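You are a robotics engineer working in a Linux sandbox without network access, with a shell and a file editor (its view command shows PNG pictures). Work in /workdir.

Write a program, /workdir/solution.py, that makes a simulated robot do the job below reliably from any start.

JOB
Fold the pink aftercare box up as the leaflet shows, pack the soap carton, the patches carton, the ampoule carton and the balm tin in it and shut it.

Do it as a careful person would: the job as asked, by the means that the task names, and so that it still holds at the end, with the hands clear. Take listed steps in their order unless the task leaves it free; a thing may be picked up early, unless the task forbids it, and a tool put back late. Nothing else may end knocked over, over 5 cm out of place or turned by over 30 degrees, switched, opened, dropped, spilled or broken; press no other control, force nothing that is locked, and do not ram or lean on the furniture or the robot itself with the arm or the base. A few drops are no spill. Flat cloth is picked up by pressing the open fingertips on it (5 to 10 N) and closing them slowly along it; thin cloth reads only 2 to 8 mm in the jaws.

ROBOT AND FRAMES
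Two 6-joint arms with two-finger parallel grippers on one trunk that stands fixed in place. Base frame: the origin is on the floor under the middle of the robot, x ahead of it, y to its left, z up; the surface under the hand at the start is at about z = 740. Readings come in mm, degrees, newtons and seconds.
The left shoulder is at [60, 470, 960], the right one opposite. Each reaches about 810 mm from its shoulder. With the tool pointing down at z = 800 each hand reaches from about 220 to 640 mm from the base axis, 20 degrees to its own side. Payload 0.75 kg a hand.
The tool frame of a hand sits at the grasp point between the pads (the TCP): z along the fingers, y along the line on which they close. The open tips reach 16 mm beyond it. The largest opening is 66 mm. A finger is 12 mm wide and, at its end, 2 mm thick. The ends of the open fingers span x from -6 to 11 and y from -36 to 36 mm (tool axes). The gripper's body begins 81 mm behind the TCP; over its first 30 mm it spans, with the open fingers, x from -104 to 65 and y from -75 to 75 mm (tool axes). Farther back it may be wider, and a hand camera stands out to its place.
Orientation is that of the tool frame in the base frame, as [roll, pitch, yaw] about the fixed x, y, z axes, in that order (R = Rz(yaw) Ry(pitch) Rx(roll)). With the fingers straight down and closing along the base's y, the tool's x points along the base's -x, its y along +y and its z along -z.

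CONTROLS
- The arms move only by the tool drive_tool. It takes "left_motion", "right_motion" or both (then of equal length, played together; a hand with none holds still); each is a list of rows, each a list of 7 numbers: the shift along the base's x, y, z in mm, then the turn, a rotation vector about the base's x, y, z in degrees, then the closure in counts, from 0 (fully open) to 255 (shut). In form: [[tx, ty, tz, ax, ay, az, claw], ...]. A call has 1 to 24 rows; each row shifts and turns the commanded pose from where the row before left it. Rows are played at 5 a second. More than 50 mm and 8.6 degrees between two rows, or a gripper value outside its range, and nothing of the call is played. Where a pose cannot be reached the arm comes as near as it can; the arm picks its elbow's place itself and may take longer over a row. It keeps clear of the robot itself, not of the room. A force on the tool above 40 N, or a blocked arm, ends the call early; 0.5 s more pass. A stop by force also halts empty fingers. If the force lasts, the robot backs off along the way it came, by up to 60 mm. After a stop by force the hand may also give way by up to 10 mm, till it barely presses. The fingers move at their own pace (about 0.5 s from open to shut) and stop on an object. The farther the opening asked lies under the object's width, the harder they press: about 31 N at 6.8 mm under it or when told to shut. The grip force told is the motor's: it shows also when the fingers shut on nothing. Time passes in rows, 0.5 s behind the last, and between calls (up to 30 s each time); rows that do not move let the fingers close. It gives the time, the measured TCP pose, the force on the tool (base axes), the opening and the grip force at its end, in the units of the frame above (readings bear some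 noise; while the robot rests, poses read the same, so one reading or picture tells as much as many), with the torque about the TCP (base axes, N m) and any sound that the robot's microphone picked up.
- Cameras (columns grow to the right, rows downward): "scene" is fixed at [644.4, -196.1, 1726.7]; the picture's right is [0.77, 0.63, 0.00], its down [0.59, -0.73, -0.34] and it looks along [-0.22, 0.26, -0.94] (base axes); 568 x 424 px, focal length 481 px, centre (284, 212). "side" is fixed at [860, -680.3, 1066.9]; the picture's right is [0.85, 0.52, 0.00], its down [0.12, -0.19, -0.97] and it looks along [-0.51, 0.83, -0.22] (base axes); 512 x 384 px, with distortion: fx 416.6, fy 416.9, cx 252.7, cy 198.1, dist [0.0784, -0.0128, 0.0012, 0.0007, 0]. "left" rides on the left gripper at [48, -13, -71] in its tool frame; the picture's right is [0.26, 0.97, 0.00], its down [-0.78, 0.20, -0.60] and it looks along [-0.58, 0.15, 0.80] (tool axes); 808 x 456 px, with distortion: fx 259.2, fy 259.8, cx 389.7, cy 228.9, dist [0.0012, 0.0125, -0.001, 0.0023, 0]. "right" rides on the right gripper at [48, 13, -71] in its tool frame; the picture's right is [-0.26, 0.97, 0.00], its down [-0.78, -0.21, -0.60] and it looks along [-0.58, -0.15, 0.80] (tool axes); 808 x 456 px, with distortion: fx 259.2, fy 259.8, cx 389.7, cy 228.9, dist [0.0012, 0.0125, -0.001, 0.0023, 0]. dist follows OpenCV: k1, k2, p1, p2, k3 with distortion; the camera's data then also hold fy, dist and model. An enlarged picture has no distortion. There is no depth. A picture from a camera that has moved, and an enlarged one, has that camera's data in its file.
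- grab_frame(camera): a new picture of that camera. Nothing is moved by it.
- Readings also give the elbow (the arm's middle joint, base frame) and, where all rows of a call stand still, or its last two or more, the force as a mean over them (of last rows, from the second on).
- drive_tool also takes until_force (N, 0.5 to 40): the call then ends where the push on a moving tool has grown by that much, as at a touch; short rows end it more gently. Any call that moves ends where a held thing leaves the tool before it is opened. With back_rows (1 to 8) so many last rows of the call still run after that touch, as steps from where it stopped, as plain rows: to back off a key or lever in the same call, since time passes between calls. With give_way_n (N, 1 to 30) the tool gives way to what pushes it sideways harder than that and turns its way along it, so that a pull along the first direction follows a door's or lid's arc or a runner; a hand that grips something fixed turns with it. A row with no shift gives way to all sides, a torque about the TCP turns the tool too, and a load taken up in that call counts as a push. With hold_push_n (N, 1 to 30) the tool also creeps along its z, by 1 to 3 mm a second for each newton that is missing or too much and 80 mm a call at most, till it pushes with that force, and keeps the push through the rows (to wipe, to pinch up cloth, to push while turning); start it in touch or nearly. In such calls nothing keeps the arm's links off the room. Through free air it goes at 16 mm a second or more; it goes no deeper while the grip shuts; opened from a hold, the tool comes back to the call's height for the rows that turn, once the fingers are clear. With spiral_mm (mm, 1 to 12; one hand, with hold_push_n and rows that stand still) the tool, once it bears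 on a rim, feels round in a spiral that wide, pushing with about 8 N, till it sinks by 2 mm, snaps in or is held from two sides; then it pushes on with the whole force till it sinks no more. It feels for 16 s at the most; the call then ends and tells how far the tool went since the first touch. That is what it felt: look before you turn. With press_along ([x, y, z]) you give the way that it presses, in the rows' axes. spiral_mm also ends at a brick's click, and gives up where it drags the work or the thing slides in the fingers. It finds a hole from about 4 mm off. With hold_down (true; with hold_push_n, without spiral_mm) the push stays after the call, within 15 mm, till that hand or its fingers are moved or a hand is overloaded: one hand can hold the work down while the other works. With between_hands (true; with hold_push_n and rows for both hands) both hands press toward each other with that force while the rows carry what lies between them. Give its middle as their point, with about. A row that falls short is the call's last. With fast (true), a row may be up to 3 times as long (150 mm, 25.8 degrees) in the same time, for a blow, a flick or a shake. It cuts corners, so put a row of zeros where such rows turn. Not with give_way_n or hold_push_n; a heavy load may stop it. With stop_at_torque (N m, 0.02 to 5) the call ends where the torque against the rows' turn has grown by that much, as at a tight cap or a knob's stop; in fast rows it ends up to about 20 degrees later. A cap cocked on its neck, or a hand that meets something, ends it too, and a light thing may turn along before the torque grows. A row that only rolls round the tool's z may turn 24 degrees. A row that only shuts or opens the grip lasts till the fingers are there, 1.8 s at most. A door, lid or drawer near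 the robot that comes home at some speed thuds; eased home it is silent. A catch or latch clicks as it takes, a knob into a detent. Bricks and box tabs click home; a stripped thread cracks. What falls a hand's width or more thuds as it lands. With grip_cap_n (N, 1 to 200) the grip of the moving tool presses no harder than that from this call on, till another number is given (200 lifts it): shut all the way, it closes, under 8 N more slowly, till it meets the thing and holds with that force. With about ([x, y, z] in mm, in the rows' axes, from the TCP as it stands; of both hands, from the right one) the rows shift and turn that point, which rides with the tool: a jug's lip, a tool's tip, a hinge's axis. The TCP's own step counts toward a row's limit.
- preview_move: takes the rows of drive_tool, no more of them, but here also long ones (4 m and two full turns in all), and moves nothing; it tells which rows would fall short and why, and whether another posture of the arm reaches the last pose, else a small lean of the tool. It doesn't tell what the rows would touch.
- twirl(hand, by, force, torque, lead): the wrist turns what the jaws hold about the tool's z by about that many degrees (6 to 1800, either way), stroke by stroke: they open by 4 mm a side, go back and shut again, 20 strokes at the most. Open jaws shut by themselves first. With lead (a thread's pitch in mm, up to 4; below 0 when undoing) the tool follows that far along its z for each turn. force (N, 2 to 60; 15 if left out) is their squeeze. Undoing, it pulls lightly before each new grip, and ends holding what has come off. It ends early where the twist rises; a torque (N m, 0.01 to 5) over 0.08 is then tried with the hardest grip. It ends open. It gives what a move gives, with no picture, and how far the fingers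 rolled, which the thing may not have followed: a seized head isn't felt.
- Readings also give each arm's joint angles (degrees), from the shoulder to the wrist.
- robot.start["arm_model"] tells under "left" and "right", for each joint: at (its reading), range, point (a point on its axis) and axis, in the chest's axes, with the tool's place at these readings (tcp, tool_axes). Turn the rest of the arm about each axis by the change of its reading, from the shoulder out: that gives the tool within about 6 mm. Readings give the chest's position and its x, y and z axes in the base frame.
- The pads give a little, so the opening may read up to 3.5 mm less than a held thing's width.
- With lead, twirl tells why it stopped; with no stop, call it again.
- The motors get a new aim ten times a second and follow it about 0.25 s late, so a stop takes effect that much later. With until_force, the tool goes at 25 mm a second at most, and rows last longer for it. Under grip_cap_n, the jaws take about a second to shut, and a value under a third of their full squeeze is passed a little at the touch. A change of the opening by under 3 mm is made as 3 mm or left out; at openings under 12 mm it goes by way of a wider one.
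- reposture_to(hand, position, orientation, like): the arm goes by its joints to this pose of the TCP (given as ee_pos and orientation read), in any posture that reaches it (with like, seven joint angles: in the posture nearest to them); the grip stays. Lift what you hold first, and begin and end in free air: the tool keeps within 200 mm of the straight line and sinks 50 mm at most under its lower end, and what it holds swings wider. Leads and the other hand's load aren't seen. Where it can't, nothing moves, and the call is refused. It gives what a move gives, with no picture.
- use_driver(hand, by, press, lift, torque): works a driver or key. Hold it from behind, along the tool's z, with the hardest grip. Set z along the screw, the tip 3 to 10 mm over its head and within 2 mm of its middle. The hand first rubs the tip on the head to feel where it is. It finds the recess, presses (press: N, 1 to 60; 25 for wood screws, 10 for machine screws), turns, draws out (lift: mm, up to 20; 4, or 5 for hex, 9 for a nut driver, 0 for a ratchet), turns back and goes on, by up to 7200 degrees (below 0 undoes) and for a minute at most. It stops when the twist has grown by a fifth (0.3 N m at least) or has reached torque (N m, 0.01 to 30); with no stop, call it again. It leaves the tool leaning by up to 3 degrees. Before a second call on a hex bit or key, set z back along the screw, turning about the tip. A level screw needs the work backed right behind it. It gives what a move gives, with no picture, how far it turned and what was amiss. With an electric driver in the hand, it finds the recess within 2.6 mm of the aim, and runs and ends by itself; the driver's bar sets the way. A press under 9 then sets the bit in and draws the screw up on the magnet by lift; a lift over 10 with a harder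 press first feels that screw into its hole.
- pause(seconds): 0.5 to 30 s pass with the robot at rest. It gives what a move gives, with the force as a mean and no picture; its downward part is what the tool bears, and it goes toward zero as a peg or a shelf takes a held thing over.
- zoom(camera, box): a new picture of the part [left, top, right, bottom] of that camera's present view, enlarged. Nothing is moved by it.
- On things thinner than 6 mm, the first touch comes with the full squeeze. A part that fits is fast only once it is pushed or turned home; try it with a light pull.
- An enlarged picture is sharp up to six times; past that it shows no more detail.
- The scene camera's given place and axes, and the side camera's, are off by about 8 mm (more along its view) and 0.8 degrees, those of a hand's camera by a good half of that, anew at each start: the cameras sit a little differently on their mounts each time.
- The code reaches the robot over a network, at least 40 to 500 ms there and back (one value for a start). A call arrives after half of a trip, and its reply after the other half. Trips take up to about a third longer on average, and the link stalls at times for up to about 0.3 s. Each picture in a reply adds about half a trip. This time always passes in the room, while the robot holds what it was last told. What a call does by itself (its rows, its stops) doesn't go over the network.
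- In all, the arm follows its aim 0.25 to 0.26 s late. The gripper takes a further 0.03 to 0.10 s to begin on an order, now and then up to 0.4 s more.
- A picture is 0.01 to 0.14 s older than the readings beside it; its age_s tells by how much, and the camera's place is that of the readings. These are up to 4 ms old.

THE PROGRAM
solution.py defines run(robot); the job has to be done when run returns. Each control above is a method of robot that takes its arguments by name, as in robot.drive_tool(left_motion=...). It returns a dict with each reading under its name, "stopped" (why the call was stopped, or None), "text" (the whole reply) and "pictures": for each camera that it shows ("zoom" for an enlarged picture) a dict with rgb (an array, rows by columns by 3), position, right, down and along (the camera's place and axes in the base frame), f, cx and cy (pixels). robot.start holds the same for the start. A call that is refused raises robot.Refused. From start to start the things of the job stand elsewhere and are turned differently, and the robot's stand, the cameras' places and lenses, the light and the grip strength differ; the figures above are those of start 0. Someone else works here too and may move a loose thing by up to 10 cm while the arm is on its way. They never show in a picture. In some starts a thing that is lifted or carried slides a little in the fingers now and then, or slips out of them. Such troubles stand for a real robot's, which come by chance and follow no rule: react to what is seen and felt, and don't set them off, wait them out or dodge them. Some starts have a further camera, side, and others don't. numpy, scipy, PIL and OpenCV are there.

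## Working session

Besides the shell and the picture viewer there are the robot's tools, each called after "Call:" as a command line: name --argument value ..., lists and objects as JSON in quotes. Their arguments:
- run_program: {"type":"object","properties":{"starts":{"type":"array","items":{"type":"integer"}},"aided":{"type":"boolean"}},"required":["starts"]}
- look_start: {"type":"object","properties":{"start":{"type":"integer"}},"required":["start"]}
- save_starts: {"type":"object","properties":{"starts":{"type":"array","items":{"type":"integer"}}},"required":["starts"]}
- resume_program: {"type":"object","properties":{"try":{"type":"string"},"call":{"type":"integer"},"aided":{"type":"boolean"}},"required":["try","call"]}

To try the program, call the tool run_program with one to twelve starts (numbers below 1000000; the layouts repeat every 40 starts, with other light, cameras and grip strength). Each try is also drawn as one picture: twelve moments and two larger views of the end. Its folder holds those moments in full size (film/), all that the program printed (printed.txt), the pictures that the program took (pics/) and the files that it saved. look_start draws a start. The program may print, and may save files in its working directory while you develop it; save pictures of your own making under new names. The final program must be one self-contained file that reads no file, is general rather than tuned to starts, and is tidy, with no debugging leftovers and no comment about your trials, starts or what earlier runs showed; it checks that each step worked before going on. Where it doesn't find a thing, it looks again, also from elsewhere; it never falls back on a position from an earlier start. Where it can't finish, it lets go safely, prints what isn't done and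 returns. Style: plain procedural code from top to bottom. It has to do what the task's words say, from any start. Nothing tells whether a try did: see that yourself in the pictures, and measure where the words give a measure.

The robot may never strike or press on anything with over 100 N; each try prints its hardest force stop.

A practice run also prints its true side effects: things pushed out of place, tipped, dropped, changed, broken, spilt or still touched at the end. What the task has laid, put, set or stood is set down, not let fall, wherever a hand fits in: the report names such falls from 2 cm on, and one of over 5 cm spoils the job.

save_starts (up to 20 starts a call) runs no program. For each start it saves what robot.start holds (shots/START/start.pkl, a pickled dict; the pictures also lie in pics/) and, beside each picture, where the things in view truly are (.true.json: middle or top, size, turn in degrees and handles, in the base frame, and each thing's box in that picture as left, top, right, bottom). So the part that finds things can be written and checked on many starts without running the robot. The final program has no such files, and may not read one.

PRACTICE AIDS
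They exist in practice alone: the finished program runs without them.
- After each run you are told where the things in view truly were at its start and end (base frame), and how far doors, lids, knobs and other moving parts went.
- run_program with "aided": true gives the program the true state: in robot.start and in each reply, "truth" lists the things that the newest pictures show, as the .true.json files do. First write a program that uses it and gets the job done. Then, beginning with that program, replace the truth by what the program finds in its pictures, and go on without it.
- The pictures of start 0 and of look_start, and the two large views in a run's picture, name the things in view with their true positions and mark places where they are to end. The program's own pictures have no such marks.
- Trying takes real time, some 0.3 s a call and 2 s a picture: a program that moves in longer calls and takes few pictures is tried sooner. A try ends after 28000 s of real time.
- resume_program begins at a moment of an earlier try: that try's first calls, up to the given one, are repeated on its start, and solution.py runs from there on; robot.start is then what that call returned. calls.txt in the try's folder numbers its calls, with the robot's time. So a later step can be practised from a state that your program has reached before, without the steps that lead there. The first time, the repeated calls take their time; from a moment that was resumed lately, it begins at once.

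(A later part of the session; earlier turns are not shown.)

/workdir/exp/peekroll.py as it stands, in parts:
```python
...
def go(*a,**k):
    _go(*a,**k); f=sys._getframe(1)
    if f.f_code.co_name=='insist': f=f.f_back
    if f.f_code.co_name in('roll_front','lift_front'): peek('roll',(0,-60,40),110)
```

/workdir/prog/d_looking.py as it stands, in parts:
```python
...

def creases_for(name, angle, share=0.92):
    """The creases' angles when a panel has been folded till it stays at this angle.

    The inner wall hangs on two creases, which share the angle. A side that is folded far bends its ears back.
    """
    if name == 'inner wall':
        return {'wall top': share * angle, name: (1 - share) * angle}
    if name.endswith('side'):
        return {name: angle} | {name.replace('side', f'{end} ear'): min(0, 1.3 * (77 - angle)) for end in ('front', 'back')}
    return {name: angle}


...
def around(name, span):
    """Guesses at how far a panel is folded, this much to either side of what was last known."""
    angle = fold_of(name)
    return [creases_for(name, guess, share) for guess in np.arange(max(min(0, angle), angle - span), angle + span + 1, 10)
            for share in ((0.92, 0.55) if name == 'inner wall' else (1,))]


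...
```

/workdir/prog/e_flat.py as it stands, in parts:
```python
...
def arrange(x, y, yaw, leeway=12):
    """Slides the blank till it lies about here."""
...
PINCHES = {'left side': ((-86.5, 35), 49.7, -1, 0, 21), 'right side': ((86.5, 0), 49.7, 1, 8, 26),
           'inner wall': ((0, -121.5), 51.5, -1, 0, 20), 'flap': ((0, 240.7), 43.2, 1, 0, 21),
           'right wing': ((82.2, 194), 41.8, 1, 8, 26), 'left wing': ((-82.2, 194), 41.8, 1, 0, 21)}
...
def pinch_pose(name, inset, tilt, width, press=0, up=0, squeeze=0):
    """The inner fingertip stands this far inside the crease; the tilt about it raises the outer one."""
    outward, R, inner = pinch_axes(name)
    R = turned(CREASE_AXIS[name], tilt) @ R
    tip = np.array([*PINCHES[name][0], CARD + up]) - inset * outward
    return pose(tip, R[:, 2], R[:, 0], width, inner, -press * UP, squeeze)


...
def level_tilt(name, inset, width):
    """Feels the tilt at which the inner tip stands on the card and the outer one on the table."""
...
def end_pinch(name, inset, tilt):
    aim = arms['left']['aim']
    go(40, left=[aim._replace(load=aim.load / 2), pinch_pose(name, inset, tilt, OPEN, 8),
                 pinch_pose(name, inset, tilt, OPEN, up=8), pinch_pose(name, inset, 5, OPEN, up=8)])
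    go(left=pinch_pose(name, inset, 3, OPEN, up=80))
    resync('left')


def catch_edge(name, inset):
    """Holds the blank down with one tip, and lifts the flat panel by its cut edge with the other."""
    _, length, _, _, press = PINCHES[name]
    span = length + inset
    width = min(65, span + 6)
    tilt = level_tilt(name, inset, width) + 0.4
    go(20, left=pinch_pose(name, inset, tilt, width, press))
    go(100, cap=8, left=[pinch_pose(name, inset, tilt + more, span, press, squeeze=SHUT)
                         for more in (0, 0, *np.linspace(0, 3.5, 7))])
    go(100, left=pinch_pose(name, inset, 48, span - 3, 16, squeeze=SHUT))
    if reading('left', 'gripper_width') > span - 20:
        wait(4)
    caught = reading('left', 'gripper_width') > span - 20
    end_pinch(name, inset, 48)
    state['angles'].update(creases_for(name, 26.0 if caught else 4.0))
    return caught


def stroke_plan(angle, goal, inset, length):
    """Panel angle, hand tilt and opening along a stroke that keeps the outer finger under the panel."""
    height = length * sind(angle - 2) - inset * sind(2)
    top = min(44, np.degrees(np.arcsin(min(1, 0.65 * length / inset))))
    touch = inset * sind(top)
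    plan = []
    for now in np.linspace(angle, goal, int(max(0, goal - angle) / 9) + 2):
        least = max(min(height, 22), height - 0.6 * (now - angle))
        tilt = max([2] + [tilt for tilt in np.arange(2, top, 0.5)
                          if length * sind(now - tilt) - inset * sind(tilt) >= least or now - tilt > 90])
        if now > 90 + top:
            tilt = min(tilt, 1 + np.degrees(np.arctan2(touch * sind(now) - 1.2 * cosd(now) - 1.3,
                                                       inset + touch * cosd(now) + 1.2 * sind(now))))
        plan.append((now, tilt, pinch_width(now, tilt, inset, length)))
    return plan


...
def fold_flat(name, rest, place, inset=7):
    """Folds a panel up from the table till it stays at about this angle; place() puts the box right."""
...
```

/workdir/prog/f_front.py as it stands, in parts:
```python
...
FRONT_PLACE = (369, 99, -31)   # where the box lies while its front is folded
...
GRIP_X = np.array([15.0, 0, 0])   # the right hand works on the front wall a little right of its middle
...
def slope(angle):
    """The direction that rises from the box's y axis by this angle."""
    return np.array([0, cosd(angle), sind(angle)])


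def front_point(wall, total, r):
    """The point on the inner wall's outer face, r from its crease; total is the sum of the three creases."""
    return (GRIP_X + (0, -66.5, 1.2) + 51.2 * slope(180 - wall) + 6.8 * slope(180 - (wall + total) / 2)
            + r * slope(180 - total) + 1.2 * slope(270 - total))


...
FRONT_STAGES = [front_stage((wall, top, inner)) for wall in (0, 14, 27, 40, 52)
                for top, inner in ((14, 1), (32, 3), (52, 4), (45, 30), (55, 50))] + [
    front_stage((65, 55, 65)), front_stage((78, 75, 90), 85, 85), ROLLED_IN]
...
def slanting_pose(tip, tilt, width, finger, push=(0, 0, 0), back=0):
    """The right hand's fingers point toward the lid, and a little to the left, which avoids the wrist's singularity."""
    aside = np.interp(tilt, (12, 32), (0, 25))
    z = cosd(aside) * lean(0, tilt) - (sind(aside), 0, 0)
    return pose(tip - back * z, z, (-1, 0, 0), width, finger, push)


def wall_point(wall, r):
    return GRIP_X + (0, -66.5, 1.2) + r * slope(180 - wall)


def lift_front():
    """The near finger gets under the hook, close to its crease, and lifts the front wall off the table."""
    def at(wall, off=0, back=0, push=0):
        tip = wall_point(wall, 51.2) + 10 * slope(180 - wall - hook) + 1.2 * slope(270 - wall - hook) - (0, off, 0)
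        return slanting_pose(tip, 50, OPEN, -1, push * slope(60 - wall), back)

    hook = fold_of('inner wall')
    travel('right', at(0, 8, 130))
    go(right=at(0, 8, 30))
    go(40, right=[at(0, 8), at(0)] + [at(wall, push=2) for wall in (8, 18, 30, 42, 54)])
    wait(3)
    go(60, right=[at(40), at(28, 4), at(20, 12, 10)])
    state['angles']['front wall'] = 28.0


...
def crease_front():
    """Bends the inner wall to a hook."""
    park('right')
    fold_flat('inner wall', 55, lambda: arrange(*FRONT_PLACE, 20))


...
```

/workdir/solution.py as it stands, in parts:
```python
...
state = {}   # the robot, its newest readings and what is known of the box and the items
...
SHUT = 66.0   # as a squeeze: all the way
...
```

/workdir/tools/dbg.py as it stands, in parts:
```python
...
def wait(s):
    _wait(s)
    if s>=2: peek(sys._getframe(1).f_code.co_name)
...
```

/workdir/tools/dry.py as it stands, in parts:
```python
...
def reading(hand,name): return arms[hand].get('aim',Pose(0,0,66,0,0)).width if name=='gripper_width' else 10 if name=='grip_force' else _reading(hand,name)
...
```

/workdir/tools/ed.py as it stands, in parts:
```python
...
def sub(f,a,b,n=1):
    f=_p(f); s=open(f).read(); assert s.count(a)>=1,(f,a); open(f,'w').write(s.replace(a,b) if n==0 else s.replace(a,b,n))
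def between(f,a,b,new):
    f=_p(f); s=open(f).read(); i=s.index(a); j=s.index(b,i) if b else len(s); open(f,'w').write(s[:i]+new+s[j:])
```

```bash
cd /workdir && cat tools/dbg.py tools/build.py exp/peekroll.py exp/two.py tools/ed.py; ls runs | tail -30
```

```text
# ---- dev harness
import pickle,sys,base64,zlib
DBG=dict(n=0,truth=[],looks=[]); FIRST,LAST,BLOB=0,99,{}; WATCH=True
SHORT={n:''.join(w[0] for w in n.split()) for n in NAMES[1:]}; SHORT.update(lid='lid',flap='fl')
def LOG(*a): print(*a,file=open('log.txt','a'))
def r1(v,k=1): return np.round(np.asarray(v,float),k).tolist()
def truth_of(T):
    out={}
    for t in T or []:
        n=t['name'].replace('pink aftercare box ','').replace('lid wing','wing').replace('lid flap','flap')
        if 'now' in t and n in SHORT: out[n]=t['now']
        elif t['name']=='pink aftercare box': out['box']=t
        elif t['name'].endswith(('carton','tin','board')): out[t['name'].split()[0]]=t
    return out
class Spy:
    def __init__(s,r): s.r=r; s.start=r.start; s.Refused=r.Refused
    def __getattr__(s,k):
        def f(**kw):
            DBG['n']+=1
            try: z=getattr(s.r,k)(**kw)
            except s.Refused as e: LOG('  REFUSED',DBG['n'],str(e)[:150]); raise
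            if z.get('pictures'):
                DBG['truth']=truth_of(z.get('truth')); DBG['pic']=DBG['n']
                if 'heard' in z.get('text',''): LOG('  HEARD in picture',DBG['n'])
            else:
                o=[l[:130] for l in z.get('text','').split('\n') if l and not l.startswith(('clock','left_','right_','chest','truth','left joints','right joints')) and 'left the tool' not in l]
                o=[l for l in o if not l.startswith('stops so far')]
                if o: LOG('  TEXT',DBG['n'],o[:2])
                if 'box' in state and 'aim' in arms.get('right',{}):
                    state['readings']=z; f=sys._getframe(1)
                    while f.f_code.co_name in('go','play','wait','set_command','resync','insist','go'): f=f.f_back
                    hs=[h for h in HANDS if h+'_motion' in kw] or HANDS
                    _print(DBG['n'],f.f_code.co_name,'STOP'*bool(z['stopped']),*[f"{h[0]} {r1(tip_now(h))} off {r1((chain(arms[h]['model'],true_joints(h))[0]-arms[h]['aim'].p)@state['box'][0])} F {r1(reading(h,'wrist_force')@state['box'][0],0)} w {reading(h,'gripper_width')}/{arms[h]['aim'].width:.0f} g {reading(h,'grip_force')}" for h in hs],file=open('trace.txt','a'))
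            return z
        return f
def peek(tag='',zoom=None,size=150):
    """truth from the fixed cameras, and maybe a close side picture"""
    if not WATCH or DBG.get('dry'): return
    T={}
    for cam in ('side',) if 'side' in DBG['cams'] else ('scene',):
        sd=DBG['cams'][cam]; d=in_base(state['box'],np.array(zoom or (0,40,30),float))-sd['position']; D=d@sd['along']; u=sd['f']*(d@sd['right'])/D+sd['cx']; v=sd['f']*(d@sd['down'])/D+sd['cy']; w=(size if zoom else 260)*sd['f']/D
        state['robot'].zoom(camera=cam,box=[max(0,int(u-w)),max(0,int(v-w*.75)),min(sd['size'][1],int(u+w)),min(sd['size'][0],int(v+w*.75))]); T.update(DBG['truth'])
    b=T.get('box'); LOG('   ~',tag,DBG['n'],' '.join(f'{SHORT[k]}{v:.0f}' for k,v in T.items() if k in SHORT and abs(v)>2),b and r1(b['centre'][:2]+[b['yaw'],b['tilt']],0))
_see_box,_look,_hand_view=see_box,look,hand_view
def see_box(view,doubt,*a):
    fit=DBG['fit']=_see_box(view,doubt,*a); DBG['searches']+=1; return fit
def look(hand,doubt=(),still=False):
    rec=dict(hand=hand,doubt=doubt,box=state['box'],angles=dict(state['angles']),estimate=state['estimate'].copy(),mount=arms[hand]['mount'],model=arms[hand]['model'],calibrated=state['calibrated'],covariance=state['covariance'].copy(),still=still)
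    DBG['searches']=0; ok=_look(hand,doubt,still); fit=DBG['fit']; T=DBG['truth']; b=T.get('box')
    rec.update(n=DBG['pic'],truth=T,ok=ok,readings={k:v for k,v in state['readings'].items() if k.startswith(hand)}); DBG['looks'].append(rec); pickle.dump(DBG['looks'],open('looks.pkl','wb'))
    f=sys._getframe(1)
    while f.f_code.co_name in('approach','<genexpr>','<lambda>','wrapped','look_at_panel','look_at_front','look_at_lid'): f=f.f_back
    A=fit['angles']; show=[k for k in A if any(k in g for g in doubt) or abs(A[k]-T.get(k,A[k]))>5]
    if rec['calibrated'] or not ok: LOG(' look',DBG['pic'],f.f_code.co_name,hand[0],'' if ok else 'FAILED',['','','direct','wide'][DBG['searches']],f"{fit['found']}/{fit['share']:.2f}/{fit['sure']:.1f}",r1([*state['box'][1][:2],yaw_of(state['box'][0])],0),
        'err',b and r1([*(state['box'][1][:2]-b['centre'][:2]),yaw_of(state['box'][0])-b['yaw']],0),'nudge',r1(abs(state['estimate'][NUDGES[hand]]).max()),' '.join(f"{SHORT[k]}={A[k]:.0f}({T.get(k,np.nan):.0f})" for k in show))
    return ok
def logged(name,after=None):
    g=globals()[name]
    def wrapped(*a,**k):
        r=g(*a,**k); LOG('  ',name,DBG['n'],*[r1(x) if isinstance(x,float) else x for x in a if isinstance(x,(str,int,float))],'->',r1(r) if isinstance(r,float) else r if isinstance(r,(bool,int)) else '',after(*a) if after else ''); return r
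    globals()[name]=wrapped
_fit_item,_look_for=fit_item,look_for; DBG['items']=[]
def fit_item(view,name,near,span):
    r=_fit_item(view,name,near,span)
    if span>6: DBG['ifit']=r
    return r
def look_for(name,near,span):
    ok=_look_for(name,near,span); p,m,most,col=DBG['ifit']; T=DBG['truth']; t=T.get(name.split()[0]); f=sys._getframe(1)
    while f.f_code.co_name in('still_there','<genexpr>','wrapped'): f=f.f_back
    DBG['items'].append(dict(tag=f.f_code.co_name+' '+name,name=name,near=near,span=span,n=DBG['pic'],truth=T,box=state['box'],angles=dict(state['angles']),estimate=state['estimate'].copy(),mount=arms['right']['mount'],model=arms['right']['model'],readings={k:x for k,x in state['readings'].items() if k.startswith('right')})); pickle.dump(DBG['items'],open('items.pkl','wb'))
    LOG(' item',DBG['pic'],f.f_code.co_name,name[:4],'' if ok else 'FAILED',f'{m:.0f}/{most:.0f}/{col:.0f}','in box',r1((p[:3]-UP*ITEMS[name].size[2]/2-state['box'][1])@state['box'][0],0),'err',t and r1([*(p[:3]-t['centre']),(p[5]-t['yaw']+90)%180-90 if name!=TIN else 0],0),t and t['tilt'] or '')
    return ok
for n_ in ('pick_up','rake','move_aside','swing_lid_over','tuck_flap','catch_edge','bend_panel','slide_blank','roll_front','press_tabs_home','lift_lid','push_lid_up'): logged(n_)
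_wait=wait
def wait(s):
    _wait(s)
    if s>=2: peek(sys._getframe(1).f_code.co_name)
_print=print
def print(*a,**k):
    if 'file' in k: return _print(*a,**k)
    LOG('PRINT',DBG['n'],*a); _print(*a)
def mark(k):
    pickle.dump((k,DBG['n'],DBG['cams'],{a:b for a,b in state.items() if a not in('robot','readings')},{h:{a:(tuple(b) if a=='aim' else b) for a,b in arms[h].items()} for h in HANDS},{a:b for a,b in state['readings'].items() if a!='pictures'}),open(f'st_{k}.pkl','wb'))
def run(robot):
    robot=Spy(robot); first=FIRST
    if BLOB:
        first,DBG['n'],DBG['cams'],s,a,r=pickle.loads(zlib.decompress(base64.b64decode(BLOB[min(BLOB,key=lambda k:np.abs(np.array(k)-np.r_[robot.start['left_ee_pos'],robot.start['right_ee_pos']]).sum())]))); state.update({'guesses':(),**s},robot=robot,readings=r); arms.update(a)
        for h in HANDS: arms[h]['aim']=Pose(*arms[h]['aim']); arms[h].setdefault('last',(*arms[h]['sent'],0))
    else:
        DBG['cams']={c:{**{k:v for k,v in p.items() if k!='rgb'},'size':p['rgb'].shape} for c,p in robot.start['pictures'].items()}; start_up(robot)
    for k,(name,step) in list(enumerate(STEPS))[first:LAST+1]:
        LOG('STEP',k,name,'call',DBG['n'],'t',round(state['readings']['clock'])); mark(k)
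        if not attempt(name,step): LOG('GAVE UP'); return
        if k==0: LOG('  offsets',r1(state['estimate'][:12]))
    LOG('END call',DBG['n'],'t',round(state['readings']['clock'])); mark(k+1); peek('end')
# usage: build.py [final] [last=N] [from=runs/X/st_K.pkl] [nowatch] [extra.py ...] -> solution.py
import sys,glob,zlib,base64,pickle
src=''.join(open(f).read() for f in sorted(glob.glob('/workdir/prog/[a-z]_*.py'))); A=sys.argv[1:]
if 'final' not in A:
    src+='\n'+open('/workdir/tools/dbg.py').read()
    for a in A:
        if a.startswith('last='): src+='LAST=%s\n'%a[5:]
        elif a=='nowatch': src+='WATCH=False\n'
        elif a.startswith('from='): b=open(a[5:],'rb').read(); s=pickle.loads(b); src+='BLOB[%r]=%r\n'%(tuple(s[5]['left_ee_pos']+s[5]['right_ee_pos']),base64.b64encode(zlib.compress(b))); print(a,'resume at call',s[1])
        else: src+=open(a).read()
open('/workdir/solution.py','w').write(src)
_go=go
def go(*a,**k):
    _go(*a,**k); f=sys._getframe(1)
    if f.f_code.co_name=='insist': f=f.f_back
    if f.f_code.co_name in('roll_front','lift_front'): peek('roll',(0,-60,40),110)
TRIES=2
import os
def _p(f): return '/workdir/'+f if os.path.exists('/workdir/'+f) else '/workdir/prog/'+f
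def sub(f,a,b,n=1):
    f=_p(f); s=open(f).read(); assert s.count(a)>=1,(f,a); open(f,'w').write(s.replace(a,b) if n==0 else s.replace(a,b,n))
def between(f,a,b,new):
    f=_p(f); s=open(f).read(); i=s.index(a); j=s.index(b,i) if b else len(s); open(f,'w').write(s[:i]+new+s[j:])
055_start6
056_start0
056_start3
056_start5
056_start6
057_start0
057_start11
057_start17
057_start22
057_start3
057_start6
058_start127
058_start170
058_start213
058_start256
058_start299
058_start342
058_start41
058_start84
059_start12
059_start13
059_start4
059_start7
059_start8
059_start9
060_start12
061_start12
062_start12
063_start12
064_start12
```

```bash
cd /workdir && cat > /tmp/e.py <<'EOF'
exec(open('/workdir/tools/ed.py').read())
sub('e_flat.py',"'inner wall': ((0, -121.5), 51.5, -1, 0, 20)","'inner wall': ((0, -124.5), 48.5, -1, 0, 20)")
between('e_flat.py','def catch_edge','def stroke_plan','''def shut_on_edge(name, inset):
    """Holds the blank down with one tip, and shuts the other on the flat panel's cut edge. Returns the opening."""
    _, length, _, _, press = PINCHES[name]
    width = min(65, length + inset + 7)
    tilt = level_tilt(name, inset, width) + 0.4
    go(20, left=pinch_pose(name, inset, tilt, width, press))
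    go(100, cap=8, left=[pinch_pose(name, inset, tilt + more, length + inset, press, squeeze=SHUT)
                         for more in (0, 0, *np.linspace(0, 3.5, 7))])
    return reading('left', 'gripper_width')


def catch_edge(name, inset):
    """Lifts a flat panel by its cut edge, so far that its crease breaks."""
    span = PINCHES[name][1] + inset
    beyond = shut_on_edge(name, inset) - span
    # the tip has to stand on the narrow wall top, or else the wrong one of its two creases breaks
    if name == 'inner wall' and beyond > 3.5:
        end_pinch(name, inset, 5)
        inset -= beyond - 1
        shut_on_edge(name, inset)
    go(100, left=pinch_pose(name, inset, 48, span - 3, 16, squeeze=SHUT))
    if reading('left', 'gripper_width') > span - 20:
        wait(4)
    caught = reading('left', 'gripper_width') > span - 20
    end_pinch(name, inset, 48)
    state['angles'].update(creases_for(name, 26.0 if caught else 4.0))
    return caught


''')
sub('d_looking.py',"def creases_for(name, angle, share=0.92):","def creases_for(name, angle, share=0.1):")
sub('d_looking.py',"((0.92, 0.55) if name == 'inner wall' else (1,))","((0.1, 0.8) if name == 'inner wall' else (1,))")
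sub('f_front.py',"""    return (GRIP_X + (0, -66.5, 1.2) + 51.2 * slope(180 - wall) + 6.8 * slope(180 - (wall + total) / 2)
            + r * slope(180 - total) + 1.2 * slope(270 - total))""","""    top = np.interp(total - wall, (60, 120, 170), (8, 22, 55))
    return wall_point(wall, 51.2) + 6.8 * slope(180 - wall - top) + r * slope(180 - total) + 1.2 * slope(270 - total)""")
between('f_front.py','def wall_point','def lift_front','')
sub('f_front.py','def front_point','''def wall_point(wall, r):
    return GRIP_X + (0, -66.5, 1.2) + r * slope(180 - wall)


def front_point''')
sub('f_front.py',"((14, 1), (32, 3), (52, 4), (45, 30), (55, 50))","((2, 20), (4, 42), (6, 62), (25, 65), (45, 65), (50, 10))")
sub('f_front.py',"""        tip = wall_point(wall, 51.2) + 10 * slope(180 - wall - hook) + 1.2 * slope(270 - wall - hook) - (0, off, 0)
        return slanting_pose(tip, 50,""","""        return slanting_pose(front_point(wall, wall + hook, 10) - (0, off, 0), 50,""")
sub('f_front.py',"fold_flat('inner wall', 55, lambda: arrange(*FRONT_PLACE, 20))","fold_flat('inner wall', 62, lambda: arrange(*FRONT_PLACE, 20), 2)")
EOF
python /tmp/e.py && sed -i "s/'catch_edge','bend_panel'/'shut_on_edge','catch_edge','bend_panel'/" tools/dbg.py && python tools/build.py from=runs/059_start4/st_4.pkl from=runs/059_start12/st_4.pkl from=runs/059_start7/st_4.pkl from=runs/059_start8/st_4.pkl last=5 exp/peekroll.py exp/two.py && python -c "import ast;ast.parse(open('solution.py').read())" && cat tools/dry.py tools/dry_extra.py
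```

```text
from=runs/059_start4/st_4.pkl resume at call 251
from=runs/059_start12/st_4.pkl resume at call 278
from=runs/059_start7/st_4.pkl resume at call 260
from=runs/059_start8/st_4.pkl resume at call 241
# dry run of the program: reach, wrist pitch, clearances. usage: dry.py [x y yaw] [noise]
import sys,glob,os,pickle,numpy as np
from scipy.spatial.distance import cdist
os.chdir('/tmp')
for f_ in sorted(glob.glob('/workdir/prog/[a-z]_*.py')): exec(open(f_).read())
exec(open('/workdir/tools/body.py').read())
A_=[float(a) for a in sys.argv[1:]]; START=A_[:3] or (338,89,-21); NOISE=A_[3] if len(A_)>3 else 0; rng=np.random.default_rng(int(A_[4]) if len(A_)>4 else 0)
cur={}; worst={}; LIM=dict(pitch=12,elbow=26,table=12,plat=15,lim=8,hands=22,body=8,fly=10); where=['']
def box_points():
    fr=panel_frames(state['angles']); return np.vstack([placed(fr,EDGE_PANEL,EDGE_PLACE),placed(fr,FACE_PANEL,FACE_PLACE)])@state['box'][0].T+state['box'][1]
def check(h,q,w,flying):
    p,R,J,P=chain(arms[h]['model'],q); b=BODY[h]@R.T+p; f=finger_points(w)@R.T+p; arm=np.linspace(P[2],P[4],12); a=np.vstack([b,f]); cur[h]=(a,arm); rg=arms[h]['model']['range']
    m={'pitch':abs(np.degrees(q[4])),'elbow':np.degrees(q[2]),'table':b[:,2].min()-740,'plat':np.hypot(np.maximum(a[:,0]-190,0),np.maximum(a[:,2]-833,0)).min(),'lim':np.degrees(np.minimum(q-rg[:,0],rg[:,1]-q).min())}; jl=np.minimum(q-rg[:,0],rg[:,1]-q).argmin()
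    if 'box' in state:
        B=box_points()[::2]; m['body']=cdist(b[::2],B).min()
        if flying: m['fly']=cdist(f,B).min()
    o=cur.get('left' if h=='right' else 'right')
    if o: m['hands']=min(cdist(a[::2],o[0][::2]).min(),cdist(a,o[1]).min()-30,cdist(arm,o[0]).min()-30,cdist(arm,o[1]).min()-60)
    for k,v in m.items():
        if v<LIM[k]: key=(where[0],h[0],k+str(jl)*(k=='lim')); worst[key]=min(worst.get(key,1e9),round(v))
_cf=commands_for
def commands_for(hand,path,speed,rows=None):
    names=[]; f=sys._getframe(1)
    while f and f.f_code.co_name!='<module>': names.append(f.f_code.co_name); f=f.f_back
    where[0]='<'.join([n for n in names if n[0]!='<' and n not in('go','attempt')][:3]); q=arms[hand]['q']; w=arms[hand]['aim'].width
    out=_cf(hand,path,speed,rows); M=arms[hand]['model']
    for p,R,c in out[::-1][::2][::-1]:
        q=solve_joints(M,p,R,q)[0]; check(hand,q,max(66*(1-c/255),path[-1].width if path[-1].squeeze else 0),'travel' in names)
    return out
SAG*=0; YIELD*=0; FRICTION*=0; CALLS=[0]
class Fake:
    start=pickle.load(open('/workdir/shots/5/start.pkl','rb')); Refused=KeyError
    def drive_tool(s,**k): CALLS[0]+=1; return {**s.start,'stopped':None,'text':''}
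    reposture_to=pause=drive_tool
def read_joints(hand): return arms[hand]['q'] if 'q' in arms[hand] else posture(hand,Pose(*arms[hand]['sent'],0,0,0))[0]
_reading=reading
def reading(hand,name): return arms[hand].get('aim',Pose(0,0,66,0,0)).width if name=='gripper_width' else 10 if name=='grip_force' else _reading(hand,name)
PIC=dict(rgb=np.full((456,808,3),200,np.uint8),f=259.2,fy=259.8,cx=389.7,cy=228.9,dist=[0,0,0,0,0]); Fake.grab_frame=lambda s,camera:{'pictures':{camera:PIC}}
def fit_mount(hand,view): return True
def find_steps(image,valid,pixels,normals,reach): return np.zeros(len(pixels)),np.full(len(pixels),.5)
def true_joints(hand): return arms[hand]['q']
LOOKS=os.environ.get('LOOKS')
def look(hand,doubt=(),still=False):
    CALLS[0]+=2; doubt={k:1 for g in doubt for k in g}
    if 'seen' not in state: state.update(seen=1,box=flat_frame(*START))
    if LOOKS and state['calibrated']:
        v=hand_view(hand); o=cur.get('left' if hand=='right' else 'right')
        if o:
            px,ins=to_pixels(v,(o[0]-v['t'])@v['R']); m=np.zeros(v['open'].shape,np.uint8)
            for p,d in zip(px[ins],np.linalg.norm(o[0]-v['t'],axis=1)[ins]): cv2.circle(m,(int(p[0]),int(p[1])),int(259*9/d)+1,1,-1)
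            hide(v,m)
        A=state['angles']; fit=fit_box(v,state['box'],A,{n:2.0 if abs(A[n])>3 else 0.7 for n in A}|dict.fromkeys(doubt or {},6.0),(3.,1.)); f=sys._getframe(1)
        while f.f_code.co_name in('approach','<genexpr>','<lambda>','look'): f=f.f_back
        sp=np.sqrt(np.diag(fit['covariance'])) if fit['found'] else np.zeros(6)
        print('   look',f.f_code.co_name,hand[0],fit['found'],sp.round(1).tolist(),' '.join(f"{n}:{fit['spread'][n]:.1f}" for n in doubt or {}))
    return True
if os.path.exists('/workdir/tools/dry_extra.py'): exec(open('/workdir/tools/dry_extra.py').read())
start_up(Fake())
for name,step in STEPS:
    try: step()
    except Trouble as e: print('TROUBLE',name,where[0],e); break
    if worst: print(name,CALLS[0],' | '.join(f'{k[0]} {k[1]} {k[2]}={v}' for k,v in worst.items()))
    worst.clear()
print('calls',CALLS[0])
import json
_look=look
def look(hand,doubt=(),still=False):
    for n in EARS:
        if state['angles'][n]==70: state['angles'][n]=80.
    return _look(hand,doubt,still)
WORLD={}
for f in glob.glob('/workdir/shots/%s/pics/*.true.json'%os.environ.get('LAYOUT',5)):
    j=json.load(open(f))
    for t in j if isinstance(j,list) else j.get('things',j):
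        if t['name'] in ITEMS: WORLD[t['name']]=item_frame(t['name'],np.array(t['centre'])-UP*ITEMS[t['name']].size[2]/2,t['yaw'])
def look_for(name,near,span):
    CALLS[0]+=2; state['items'].setdefault(name,WORLD[name]); return True
def tell(n):
    g=globals()[n]
    def f(*a): print('  ',n,*[x for x in a if isinstance(x,(str,int))]); return g(*a)
    globals()[n]=f
tell('rake'); tell('move_aside')
```

Call:
resume_program --try "059_start12" --call 278 --aided true

```text
start 12: the program ran to its end; ended at 795 s after 169 calls; force stops 0; side effects: none; picture: runs/065_start12/film.png
truly, at the start (base frame, mm): pink aftercare box middle [319.0, 168.0, 741.0], turned -21.0 degrees; soap carton middle [472.0, -82.0, 758.0], turned -58.0 degrees; pink aftercare box inside top [320.0, 170.0, 743.0], turned -21.0 degrees; patches carton middle [619.0, -107.0, 757.0], turned -58.0 degrees; ampoule carton middle [565.0, -23.0, 757.0], turned -58.0 degrees; balm tin middle [526.0, -166.0, 757.0], turned -58.0 degrees; pink aftercare box front wall middle [287.0, 82.0, 741.0], turned to -0.0 degrees (shut 90.0, open 0.0); pink aftercare box wall top middle [276.0, 55.0, 741.0], turned to -0.0 degrees (shut 90.0, open 0.0); pink aftercare box right side middle [424.0, 129.0, 741.0], turned to -0.0 degrees (shut 90.0, open 0.0); pink aftercare box right front ear middle [391.0, 42.0, 741.0], turned to -0.0 degrees (shut 90.0, open 0.0); pink aftercare box inner wall middle [266.0, 28.0, 741.0], turned to -0.0 degrees (shut 90.0, open 0.0); pink aftercare box back wall middle [352.0, 254.0, 741.0], turned to -0.0 degrees (shut 90.0, open 0.0); pink aftercare box left side middle [214.0, 207.0, 741.0], turned to -0.0 degrees (shut 90.0, open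 0.0); pink aftercare box left front ear middle [182.0, 121.0, 741.0], turned to -0.0 degrees (shut 90.0, open 0.0); pink aftercare box right back ear middle [456.0, 214.0, 741.0], turned to 0.0 degrees (shut 90.0, open 0.0); pink aftercare box left back ear middle [246.0, 293.0, 741.0], turned to 0.0 degrees (shut 90.0, open 0.0)
truly, at the end (base frame, mm): pink aftercare box middle [363.0, 106.0, 742.0], turned -31.0 degrees; soap carton middle [472.0, -82.0, 758.0], turned -58.0 degrees; pink aftercare box inside top [363.0, 108.0, 743.0], turned -31.0 degrees; patches carton middle [619.0, -107.0, 757.0], turned -58.0 degrees; ampoule carton middle [565.0, -23.0, 757.0], turned -58.0 degrees; balm tin middle [526.0, -166.0, 757.0], turned -58.0 degrees; pink aftercare box right front ear middle [385.0, 13.0, 775.0], turned to 79.4 degrees (shut 90.0, open 0.0); pink aftercare box left back ear middle [328.0, 234.0, 766.0], turned to -0.0 degrees (shut 90.0, open 0.0); pink aftercare box left front ear middle [270.0, 82.0, 775.0], turned to 79.8 degrees (shut 90.0, open 0.0); pink aftercare box inner wall middle [291.0, -14.0, 762.0], turned to 52.0 degrees (shut 90.0, open 0.0); pink aftercare box left side middle [281.0, 155.0, 766.0], turned to 71.5 degrees (shut 90.0, open 0.0); pink aftercare box back wall middle [410.0, 186.0, 742.0], turned to 0.0 degrees (shut 90.0, open 0.0); pink aftercare box front wall middle [315.0, 27.0, 742.0], turned to 0.6 degrees (shut 90.0, open 0.0); pink aftercare box right side middle [444.0, 58.0, 766.0], turned to 72.1 degrees (shut 90.0, open 0.0); pink aftercare box wall top middle [301.0, 2.0, 742.0], turned to 0.9 degrees (shut 90.0, open 0.0); pink aftercare box lid middle [454.0, 260.0, 742.0], turned to -0.0 degrees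 (shut 90.0, open 0.0)
truly, parts that move: pink aftercare box front wall turns from 90 (shut) to 0 (open) degrees: -0 at the start, -0.9 to 13.8 on the way, 0.6 at the end; pink aftercare box wall top turns from 90 (shut) to 0 (open) degrees: -0 at the start, -1.3 to 11.7 on the way, 0.9 at the end; pink aftercare box right side turns from 90 (shut) to 0 (open) degrees: -0 at the start, -0 to 132.2 on the way, 72.1 at the end; pink aftercare box right front ear turns from 90 (shut) to 0 (open) degrees: -0 at the start, -0 to 137 on the way, 79.4 at the end; pink aftercare box inner wall turns from 90 (shut) to 0 (open) degrees: -0 at the start, -0 to 112.8 on the way, 52 at the end; pink aftercare box back wall turns from 90 (shut) to 0 (open) degrees: -0 at the start, -0 to 0.1 on the way, 0 at the end; pink aftercare box left side turns from 90 (shut) to 0 (open) degrees: -0 at the start, -0 to 131.3 on the way, 71.5 at the end; pink aftercare box left front ear turns from 90 (shut) to 0 (open) degrees: -0 at the start, -0.1 to 137.5 on the way, 79.8 at the end
Could not roll the front wall in: the doubled wall is not in the hand
Could not roll the front wall in: the doubled wall is not in the hand
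```

```bash
cd /workdir && cat runs/065_start12/log.txt | cut -c1-200; grep -E "lift_front|roll_front" runs/065_start12/trace.txt | head -40; cat tools/pics.py
```

```text
STEP 4 crease the inner wall call 278 t 544
 look 282 fold_flat l   95/0.98/1.3 [375.0, 100.0, -32.0] err [3.0, -5.0, -1.0] nudge 0.2 wt=0(0) iw=-0(-0)
   shut_on_edge 287 inner wall 2 -> 53.6 
   ~ catch_edge 290 iw13 rfe80 lfe80 rs72 ls72 [365.0, 101.0, -32.0, 0.0]
   catch_edge 292 inner wall 2 -> False 
 look 295 fold_flat l   95/0.99/1.3 [368.0, 95.0, -32.0] err [3.0, -6.0, -0.0] nudge 0.1 wt=1(1) iw=9(13)
   shut_on_edge 300 inner wall 2 -> 49.4 
   ~ catch_edge 303 iw60 wt6 rfe80 lfe80 rs72 ls72 [365.0, 101.0, -32.0, 0.0]
   catch_edge 305 inner wall 2 -> True 
 look 308 fold_flat l   95/0.99/1.0 [370.0, 100.0, -32.0] err [3.0, -3.0, -0.0] nudge 0.2 wt=3(1) iw=24(32)
   ~ bend_panel 317 iw100 wt11 rfe80 lfe80 ls72 rs72 [367.0, 103.0, -32.0, 0.0]
   bend_panel 319 inner wall 14.7 105.2 ->  
 look 322 fold_flat l   92/0.99/1.3 [372.0, 98.0, -32.0] err [3.0, -5.0, -0.0] nudge 0.1 wt=3(4) iw=59(57)
STEP 5 roll the front wall in call 322 t 631
 look 325 pin l   160/0.99/0.8 [370.0, 97.0, -33.0] err [1.0, -6.0, -1.0] nudge 0.0 
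 look 330 fold_front r   142/0.97/1.1 [373.0, 98.0, -32.0] err [3.0, -5.0, -0.0] nudge 0.1 ls=76(72) rs=72(nan) lfe=80(80) rfe=81(80) fw=-1(nan) wt=4(4) iw=59(57)
   ~ roll 333 iw57 wt4 ls72 rfe80 lfe80 [370.0, 103.0, -32.0, 0.0]
   ~ roll 335 iw103 rfe80 ls72 fw14 wt12 lfe80 rs72 [371.0, 103.0, -31.0, 0.0]
   ~ lift_front 337 iw103 rfe80 ls72 fw14 wt12 lfe80 rs72 [371.0, 103.0, -31.0, 0.0]
   ~ roll 339 iw60 wt4 ls72 fw3 rfe80 lfe80 [371.0, 103.0, -31.0, 0.0]
   ~ roll 341 iw77 wt6 fw5 rfe80 ls72 lfe80 [371.0, 103.0, -31.0, 0.0]
   ~ roll 343 rfe80 ls72 iw113 fw3 lfe80 wt7 rs72 [371.0, 103.0, -31.0, 0.0]
   ~ roll 345 rfe80 ls72 iw70 wt4 lfe80 rs72 [371.0, 103.0, -31.0, 0.0]
   ~ roll 347 rfe80 ls72 iw70 wt4 lfe80 rs72 [371.0, 103.0, -31.0, 0.0]
   ~ roll 349 rfe80 ls72 iw70 wt4 lfe80 rs72 [371.0, 103.0, -31.0, 0.0]
   ~ roll 351 rfe80 ls72 iw70 wt4 lfe80 rs72 [371.0, 103.0, -31.0, 0.0]
   ~ roll 353 rfe80 ls72 iw70 wt4 lfe80 rs72 [371.0, 103.0, -31.0, 0.0]
   ~ roll 355 rfe80 ls72 iw70 wt4 lfe80 rs72 [371.0, 103.0, -31.0, 0.0]
   ~ roll 357 rfe80 ls72 iw70 lfe80 wt4 rs72 [371.0, 103.0, -31.0, 0.0]
   ~ roll 359 rfe80 ls72 iw70 wt4 lfe80 rs72 [371.0, 103.0, -31.0, 0.0]
   ~ roll 361 rfe80 ls72 iw70 wt4 lfe80 rs72 [371.0, 103.0, -31.0, 0.0]
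   ~ roll 363 rfe80 ls72 iw70 lfe80 wt4 rs72 [371.0, 103.0, -31.0, 0.0]
   ~ roll 365 rfe80 ls72 iw70 wt4 lfe80 rs72 [371.0, 103.0, -31.0, 0.0]
   ~ roll 367 rfe80 ls72 iw70 wt4 lfe80 rs72 [371.0, 103.0, -31.0, 0.0]
   ~ roll 369 rfe80 ls72 iw70 wt4 lfe80 rs72 [371.0, 103.0, -31.0, 0.0]
   ~ roll 371 rfe80 iw70 ls72 wt4 lfe80 rs72 [371.0, 103.0, -31.0, 0.0]
   ~ roll 373 rfe80 iw70 wt4 ls72 lfe80 rs72 [371.0, 103.0, -31.0, 0.0]
   ~ roll 375 rfe80 wt4 iw70 ls72 lfe80 rs72 [371.0, 103.0, -31.0, 0.0]
   ~ roll 377 rfe80 wt4 iw70 ls72 lfe80 rs72 [371.0, 103.0, -31.0, 0.0]
PRINT 377 Could not roll the front wall in: the doubled wall is not in the hand
 look 388 find_box l   249/0.97/0.6 [369.0, 100.0, -32.0] err [3.0, -5.0, -1.0] nudge 0.1 ls=71(72) rs=71(72) lfe=81(80) rfe=81(80) fw=1(1) wt=9(nan) iw=65(nan)
 look 392 pin l   155/0.99/0.8 [368.0, 98.0, -32.0] err [2.0, -7.0, -1.0] nudge 0.1 
 look 397 fold_front r   141/0.97/1.1 [370.0, 100.0, -31.0] err [3.0, -4.0, -0.0] nudge 0.0 ls=71(72) rs=72(nan) lfe=80(80) rfe=80(80) fw=-0(nan) wt=10(4) iw=65(70)
   ~ roll 400 iw70 wt4 ls72 rfe80 lfe80 [367.0, 104.0, -31.0, 0.0]
   ~ roll 402 rfe80 ls72 iw70 fw2 wt3 lfe80 rs72 [367.0, 105.0, -31.0, 0.0]
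   ~ lift_front 404 rfe80 ls72 iw70 fw2 wt3 lfe80 rs72 [367.0, 105.0, -31.0, 0.0]
   ~ roll 406 iw46 ls72 rfe80 lfe80 [367.0, 105.0, -31.0, 0.0]
   ~ roll 408 rfe80 iw29 ls72 lfe80 [367.0, 105.0, -31.0, 0.0]
   ~ roll 410 rfe80 ls72 lfe80 iw52 rs72 [367.0, 105.0, -31.0, 0.0]
   ~ roll 412 rfe80 ls72 iw52 lfe80 rs72 [367.0, 105.0, -31.0, 0.0]
   ~ roll 414 rfe80 ls72 iw52 lfe80 rs72 [367.0, 105.0, -31.0, 0.0]
   ~ roll 416 rfe80 ls72 iw52 lfe80 rs72 [367.0, 105.0, -31.0, 0.0]
   ~ roll 418 rfe80 ls72 iw52 lfe80 rs72 [367.0, 105.0, -31.0, 0.0]
   ~ roll 420 rfe80 ls72 iw52 rs72 lfe80 [367.0, 105.0, -31.0, 0.0]
   ~ roll 422 rfe80 ls72 iw52 lfe80 rs72 [367.0, 105.0, -31.0, 0.0]
   ~ roll 424 rfe80 ls72 lfe80 iw52 rs72 [367.0, 105.0, -31.0, 0.0]
   ~ roll 426 rfe80 ls72 lfe80 iw52 rs72 [367.0, 105.0, -31.0, 0.0]
   ~ roll 428 rfe80 ls72 lfe80 iw52 rs72 [367.0, 105.0, -31.0, 0.0]
   ~ roll 430 rfe80 ls72 lfe80 iw52 rs72 [367.0, 105.0, -31.0, 0.0]
   ~ roll 432 rfe80 ls72 lfe80 iw52 rs72 [367.0, 105.0, -31.0, 0.0]
   ~ roll 434 rfe80 ls72 lfe80 iw52 rs72 [367.0, 105.0, -31.0, 0.0]
   ~ roll 436 rfe80 ls72 iw52 lfe80 rs72 [367.0, 105.0, -31.0, 0.0]
   ~ roll 438 rfe80 ls72 iw52 lfe80 rs72 [367.0, 105.0, -31.0, 0.0]
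   ~ roll 440 rfe80 ls72 iw52 lfe80 rs72 [367.0, 105.0, -31.0, 0.0]
   ~ roll 442 rfe79 ls72 iw52 lfe80 rs72 [367.0, 105.0, -31.0, 0.0]
PRINT 442 Could not roll the front wall in: the doubled wall is not in the hand
GAVE UP
332 lift_front  r [24.8, -134.1, 52.4] off [-2.9, 3.8, -0.7] F [0.0, -5.0, 2.0] w 65.6/66 g 0.2
334 lift_front  r [14.5, -72.2, 82.4] off [-0.5, 3.0, -1.0] F [-0.0, -10.0, 3.0] w 65.8/66 g 0.8
336 lift_front  l [-43.9, 51.9, 4.5] off [-2.1, -0.3, 0.1] F [-0.0, 2.0, 23.0] w 0.0/0 g 0.3 r [14.5, -72.0, 82.4] off [-0.5, 3.1, -1.0] F [-0.0, -9.0, 2.0] w 65.8/66 g 0.9
338 lift_front  r [16.9, -118.8, 61.3] off [-2.3, 2.1, -1.4] F [0.0, 6.0, -4.0] w 65.6/66 g 0.1
340 roll_front  r [20.1, -108.9, 48.4] off [-4.1, -0.2, -3.9] F [-0.0, -8.0, 3.0] w 65.8/66 g 0.7
342 roll_front  r [14.0, -47.9, 77.3] off [-0.9, 5.7, 3.6] F [-1.0, -7.0, 4.0] w 65.6/66 g 0.0
344 roll_front  r [12.2, -53.3, 68.1] off [-2.7, 4.8, 1.2] F [-0.0, 1.0, 2.0] w 50.0/50 g 0.1
346 roll_front  r [14.5, -53.0, 60.1] off [-0.6, 2.3, -7.2] F [-0.0, -2.0, -1.0] w 44.8/45 g 0.0
348 roll_front  r [13.8, -55.9, 66.1] off [-1.6, 1.1, -6.2] F [0.0, 7.0, -5.0] w 44.8/45 g 0.0
350 roll_front  r [15.2, -50.9, 64.1] off [-1.0, 2.9, -3.1] F [-1.0, -8.0, 3.0] w 44.8/44 g 0.1
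352 roll_front  r [15.6, -54.1, 58.6] off [-0.5, 1.0, -6.6] F [1.0, 2.0, 1.0] w 44.8/44 g 0.1
354 roll_front  r [15.8, -52.0, 62.3] off [0.1, 2.0, -4.7] F [0.0, -6.0, 0.0] w 44.8/44 g 0.0
356 roll_front  r [12.3, -48.7, 56.3] off [-2.7, 4.6, -3.1] F [0.0, -9.0, 1.0] w 41.8/42 g 0.0
358 roll_front  r [13.8, -52.9, 50.6] off [-3.1, 2.4, -7.4] F [-0.0, 10.0, -2.0] w 41.8/42 g 0.1
360 roll_front  r [17.0, -51.5, 56.9] off [-0.7, 2.9, -3.7] F [-1.0, 0.0, -4.0] w 41.8/42 g 0.0
362 roll_front  r [17.6, -47.8, 57.9] off [1.3, 6.3, -0.9] F [1.0, 2.0, -0.0] w 41.8/42 g 0.0
364 roll_front  r [12.6, -53.9, 46.5] off [-1.9, 3.2, -2.7] F [1.0, -11.0, 1.0] w 38.8/39 g 0.1
366 roll_front  r [14.0, -52.2, 46.8] off [-2.2, 3.4, -2.8] F [-0.0, -10.0, 2.0] w 38.8/39 g 0.1
368 roll_front  r [17.0, -53.2, 40.3] off [0.2, 3.2, -2.2] F [1.0, -11.0, 2.0] w 34.8/35 g 0.0
370 roll_front  r [15.2, -54.6, 33.3] off [-0.3, 3.4, -1.7] F [2.0, -13.0, 1.0] w 31.8/30 g 0.1
372 roll_front  r [14.0, -57.5, 26.5] off [-1.4, 3.6, -1.9] F [1.0, -12.0, 2.0] w 22.8/24 g 0.1
374 roll_front  r [13.6, -60.8, 23.2] off [-2.4, 4.1, -0.9] F [0.0, -13.0, 1.0] w 15.8/16 g 0.0
376 roll_front  r [12.8, -60.7, 10.8] off [-2.1, 2.5, -4.2] F [1.0, -6.0, 2.0] w 0.0/9 g 18.2
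399 lift_front  r [25.5, -132.7, 53.0] off [-2.1, 3.2, -1.5] F [0.0, -4.0, 2.0] w 65.6/66 g 0.1
401 lift_front  r [15.2, -67.8, 83.2] off [0.1, 5.1, 0.5] F [-0.0, -7.0, 3.0] w 65.6/66 g 0.0
403 lift_front  l [-43.8, 49.0, 4.7] off [-2.9, -2.4, 0.2] F [-2.0, -1.0, 21.0] w 0.0/0 g 0.0 r [15.1, -67.6, 83.1] off [0.0, 5.3, 0.4] F [-1.0, -7.0, 1.0] w 65.6/66 g 0.1
405 lift_front  r [16.4, -115.8, 63.1] off [-2.7, 2.9, -0.3] F [2.0, 6.0, -4.0] w 65.6/66 g 0.1
407 roll_front  r [21.7, -106.5, 52.3] off [-2.5, 2.2, -0.1] F [-1.0, -4.0, 5.0] w 65.4/66 g 0.1
409 roll_front  r [15.3, -47.6, 78.1] off [0.2, 6.0, 4.4] F [-0.0, -6.0, 2.0] w 65.6/66 g 0.1
411 roll_front  r [13.8, -53.6, 68.4] off [-1.1, 4.5, 1.5] F [-0.0, 0.0, 2.0] w 49.6/50 g 0.1
413 roll_front  r [14.7, -51.6, 63.8] off [-0.3, 3.7, -3.6] F [0.0, -3.0, -0.0] w 43.6/45 g 0.0
415 roll_front  r [13.3, -55.7, 63.7] off [-1.9, 2.3, -6.0] F [1.0, 7.0, -4.0] w 43.6/45 g 0.1
417 roll_front  r [14.0, -55.4, 66.3] off [-2.4, 2.4, -6.0] F [1.0, 6.0, -5.0] w 43.6/45 g 0.0
419 roll_front  r [16.5, -51.1, 63.5] off [-0.5, 3.9, -3.5] F [0.0, -8.0, 2.0] w 43.6/44 g 0.0
421 roll_front  r [15.9, -54.2, 59.4] off [-0.1, 1.8, -6.0] F [1.0, 1.0, 1.0] w 43.6/44 g 0.1
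423 roll_front  r [13.4, -49.2, 56.9] off [-1.9, 4.5, -2.9] F [1.0, -3.0, 0.0] w 40.6/42 g 0.1
425 roll_front  r [13.1, -53.9, 50.4] off [-3.3, 1.5, -7.6] F [-0.0, 7.0, -1.0] w 40.6/42 g 0.2
427 roll_front  r [15.6, -52.2, 53.9] off [-2.0, 1.7, -6.8] F [-0.0, -6.0, -2.0] w 40.6/42 g 0.1
429 roll_front  r [14.8, -50.7, 51.4] off [-2.4, 2.8, -2.5] F [1.0, -11.0, 1.0] w 40.6/39 g 0.0
431 roll_front  r [15.3, -52.5, 47.5] off [-2.0, 1.9, -3.4] F [1.0, 1.0, 2.0] w 40.6/39 g 0.2
# pics.py run n1 n2 ... : sheet of the pictures taken at these (program) call numbers -> /tmp/a.png
import sys; A=sys.argv[1:]; sys.argv=sys.argv[:1]
exec(open('/workdir/tools/show.py').read())
ims=[]
for a in A:
    if '_' in a: d='/workdir/runs/'+a; continue
    im=cv2.imread(picfile(d,int(a)))[:,:,::-1].copy(); im=cv2.resize(im,(520,int(520*im.shape[0]/im.shape[1]))); cv2.putText(im,a,(5,20),0,.7,(255,0,0),2); ims.append(im)
util.sheet(ims,'/tmp/a.png',2 if len(ims)<5 else 3,1.0)
```

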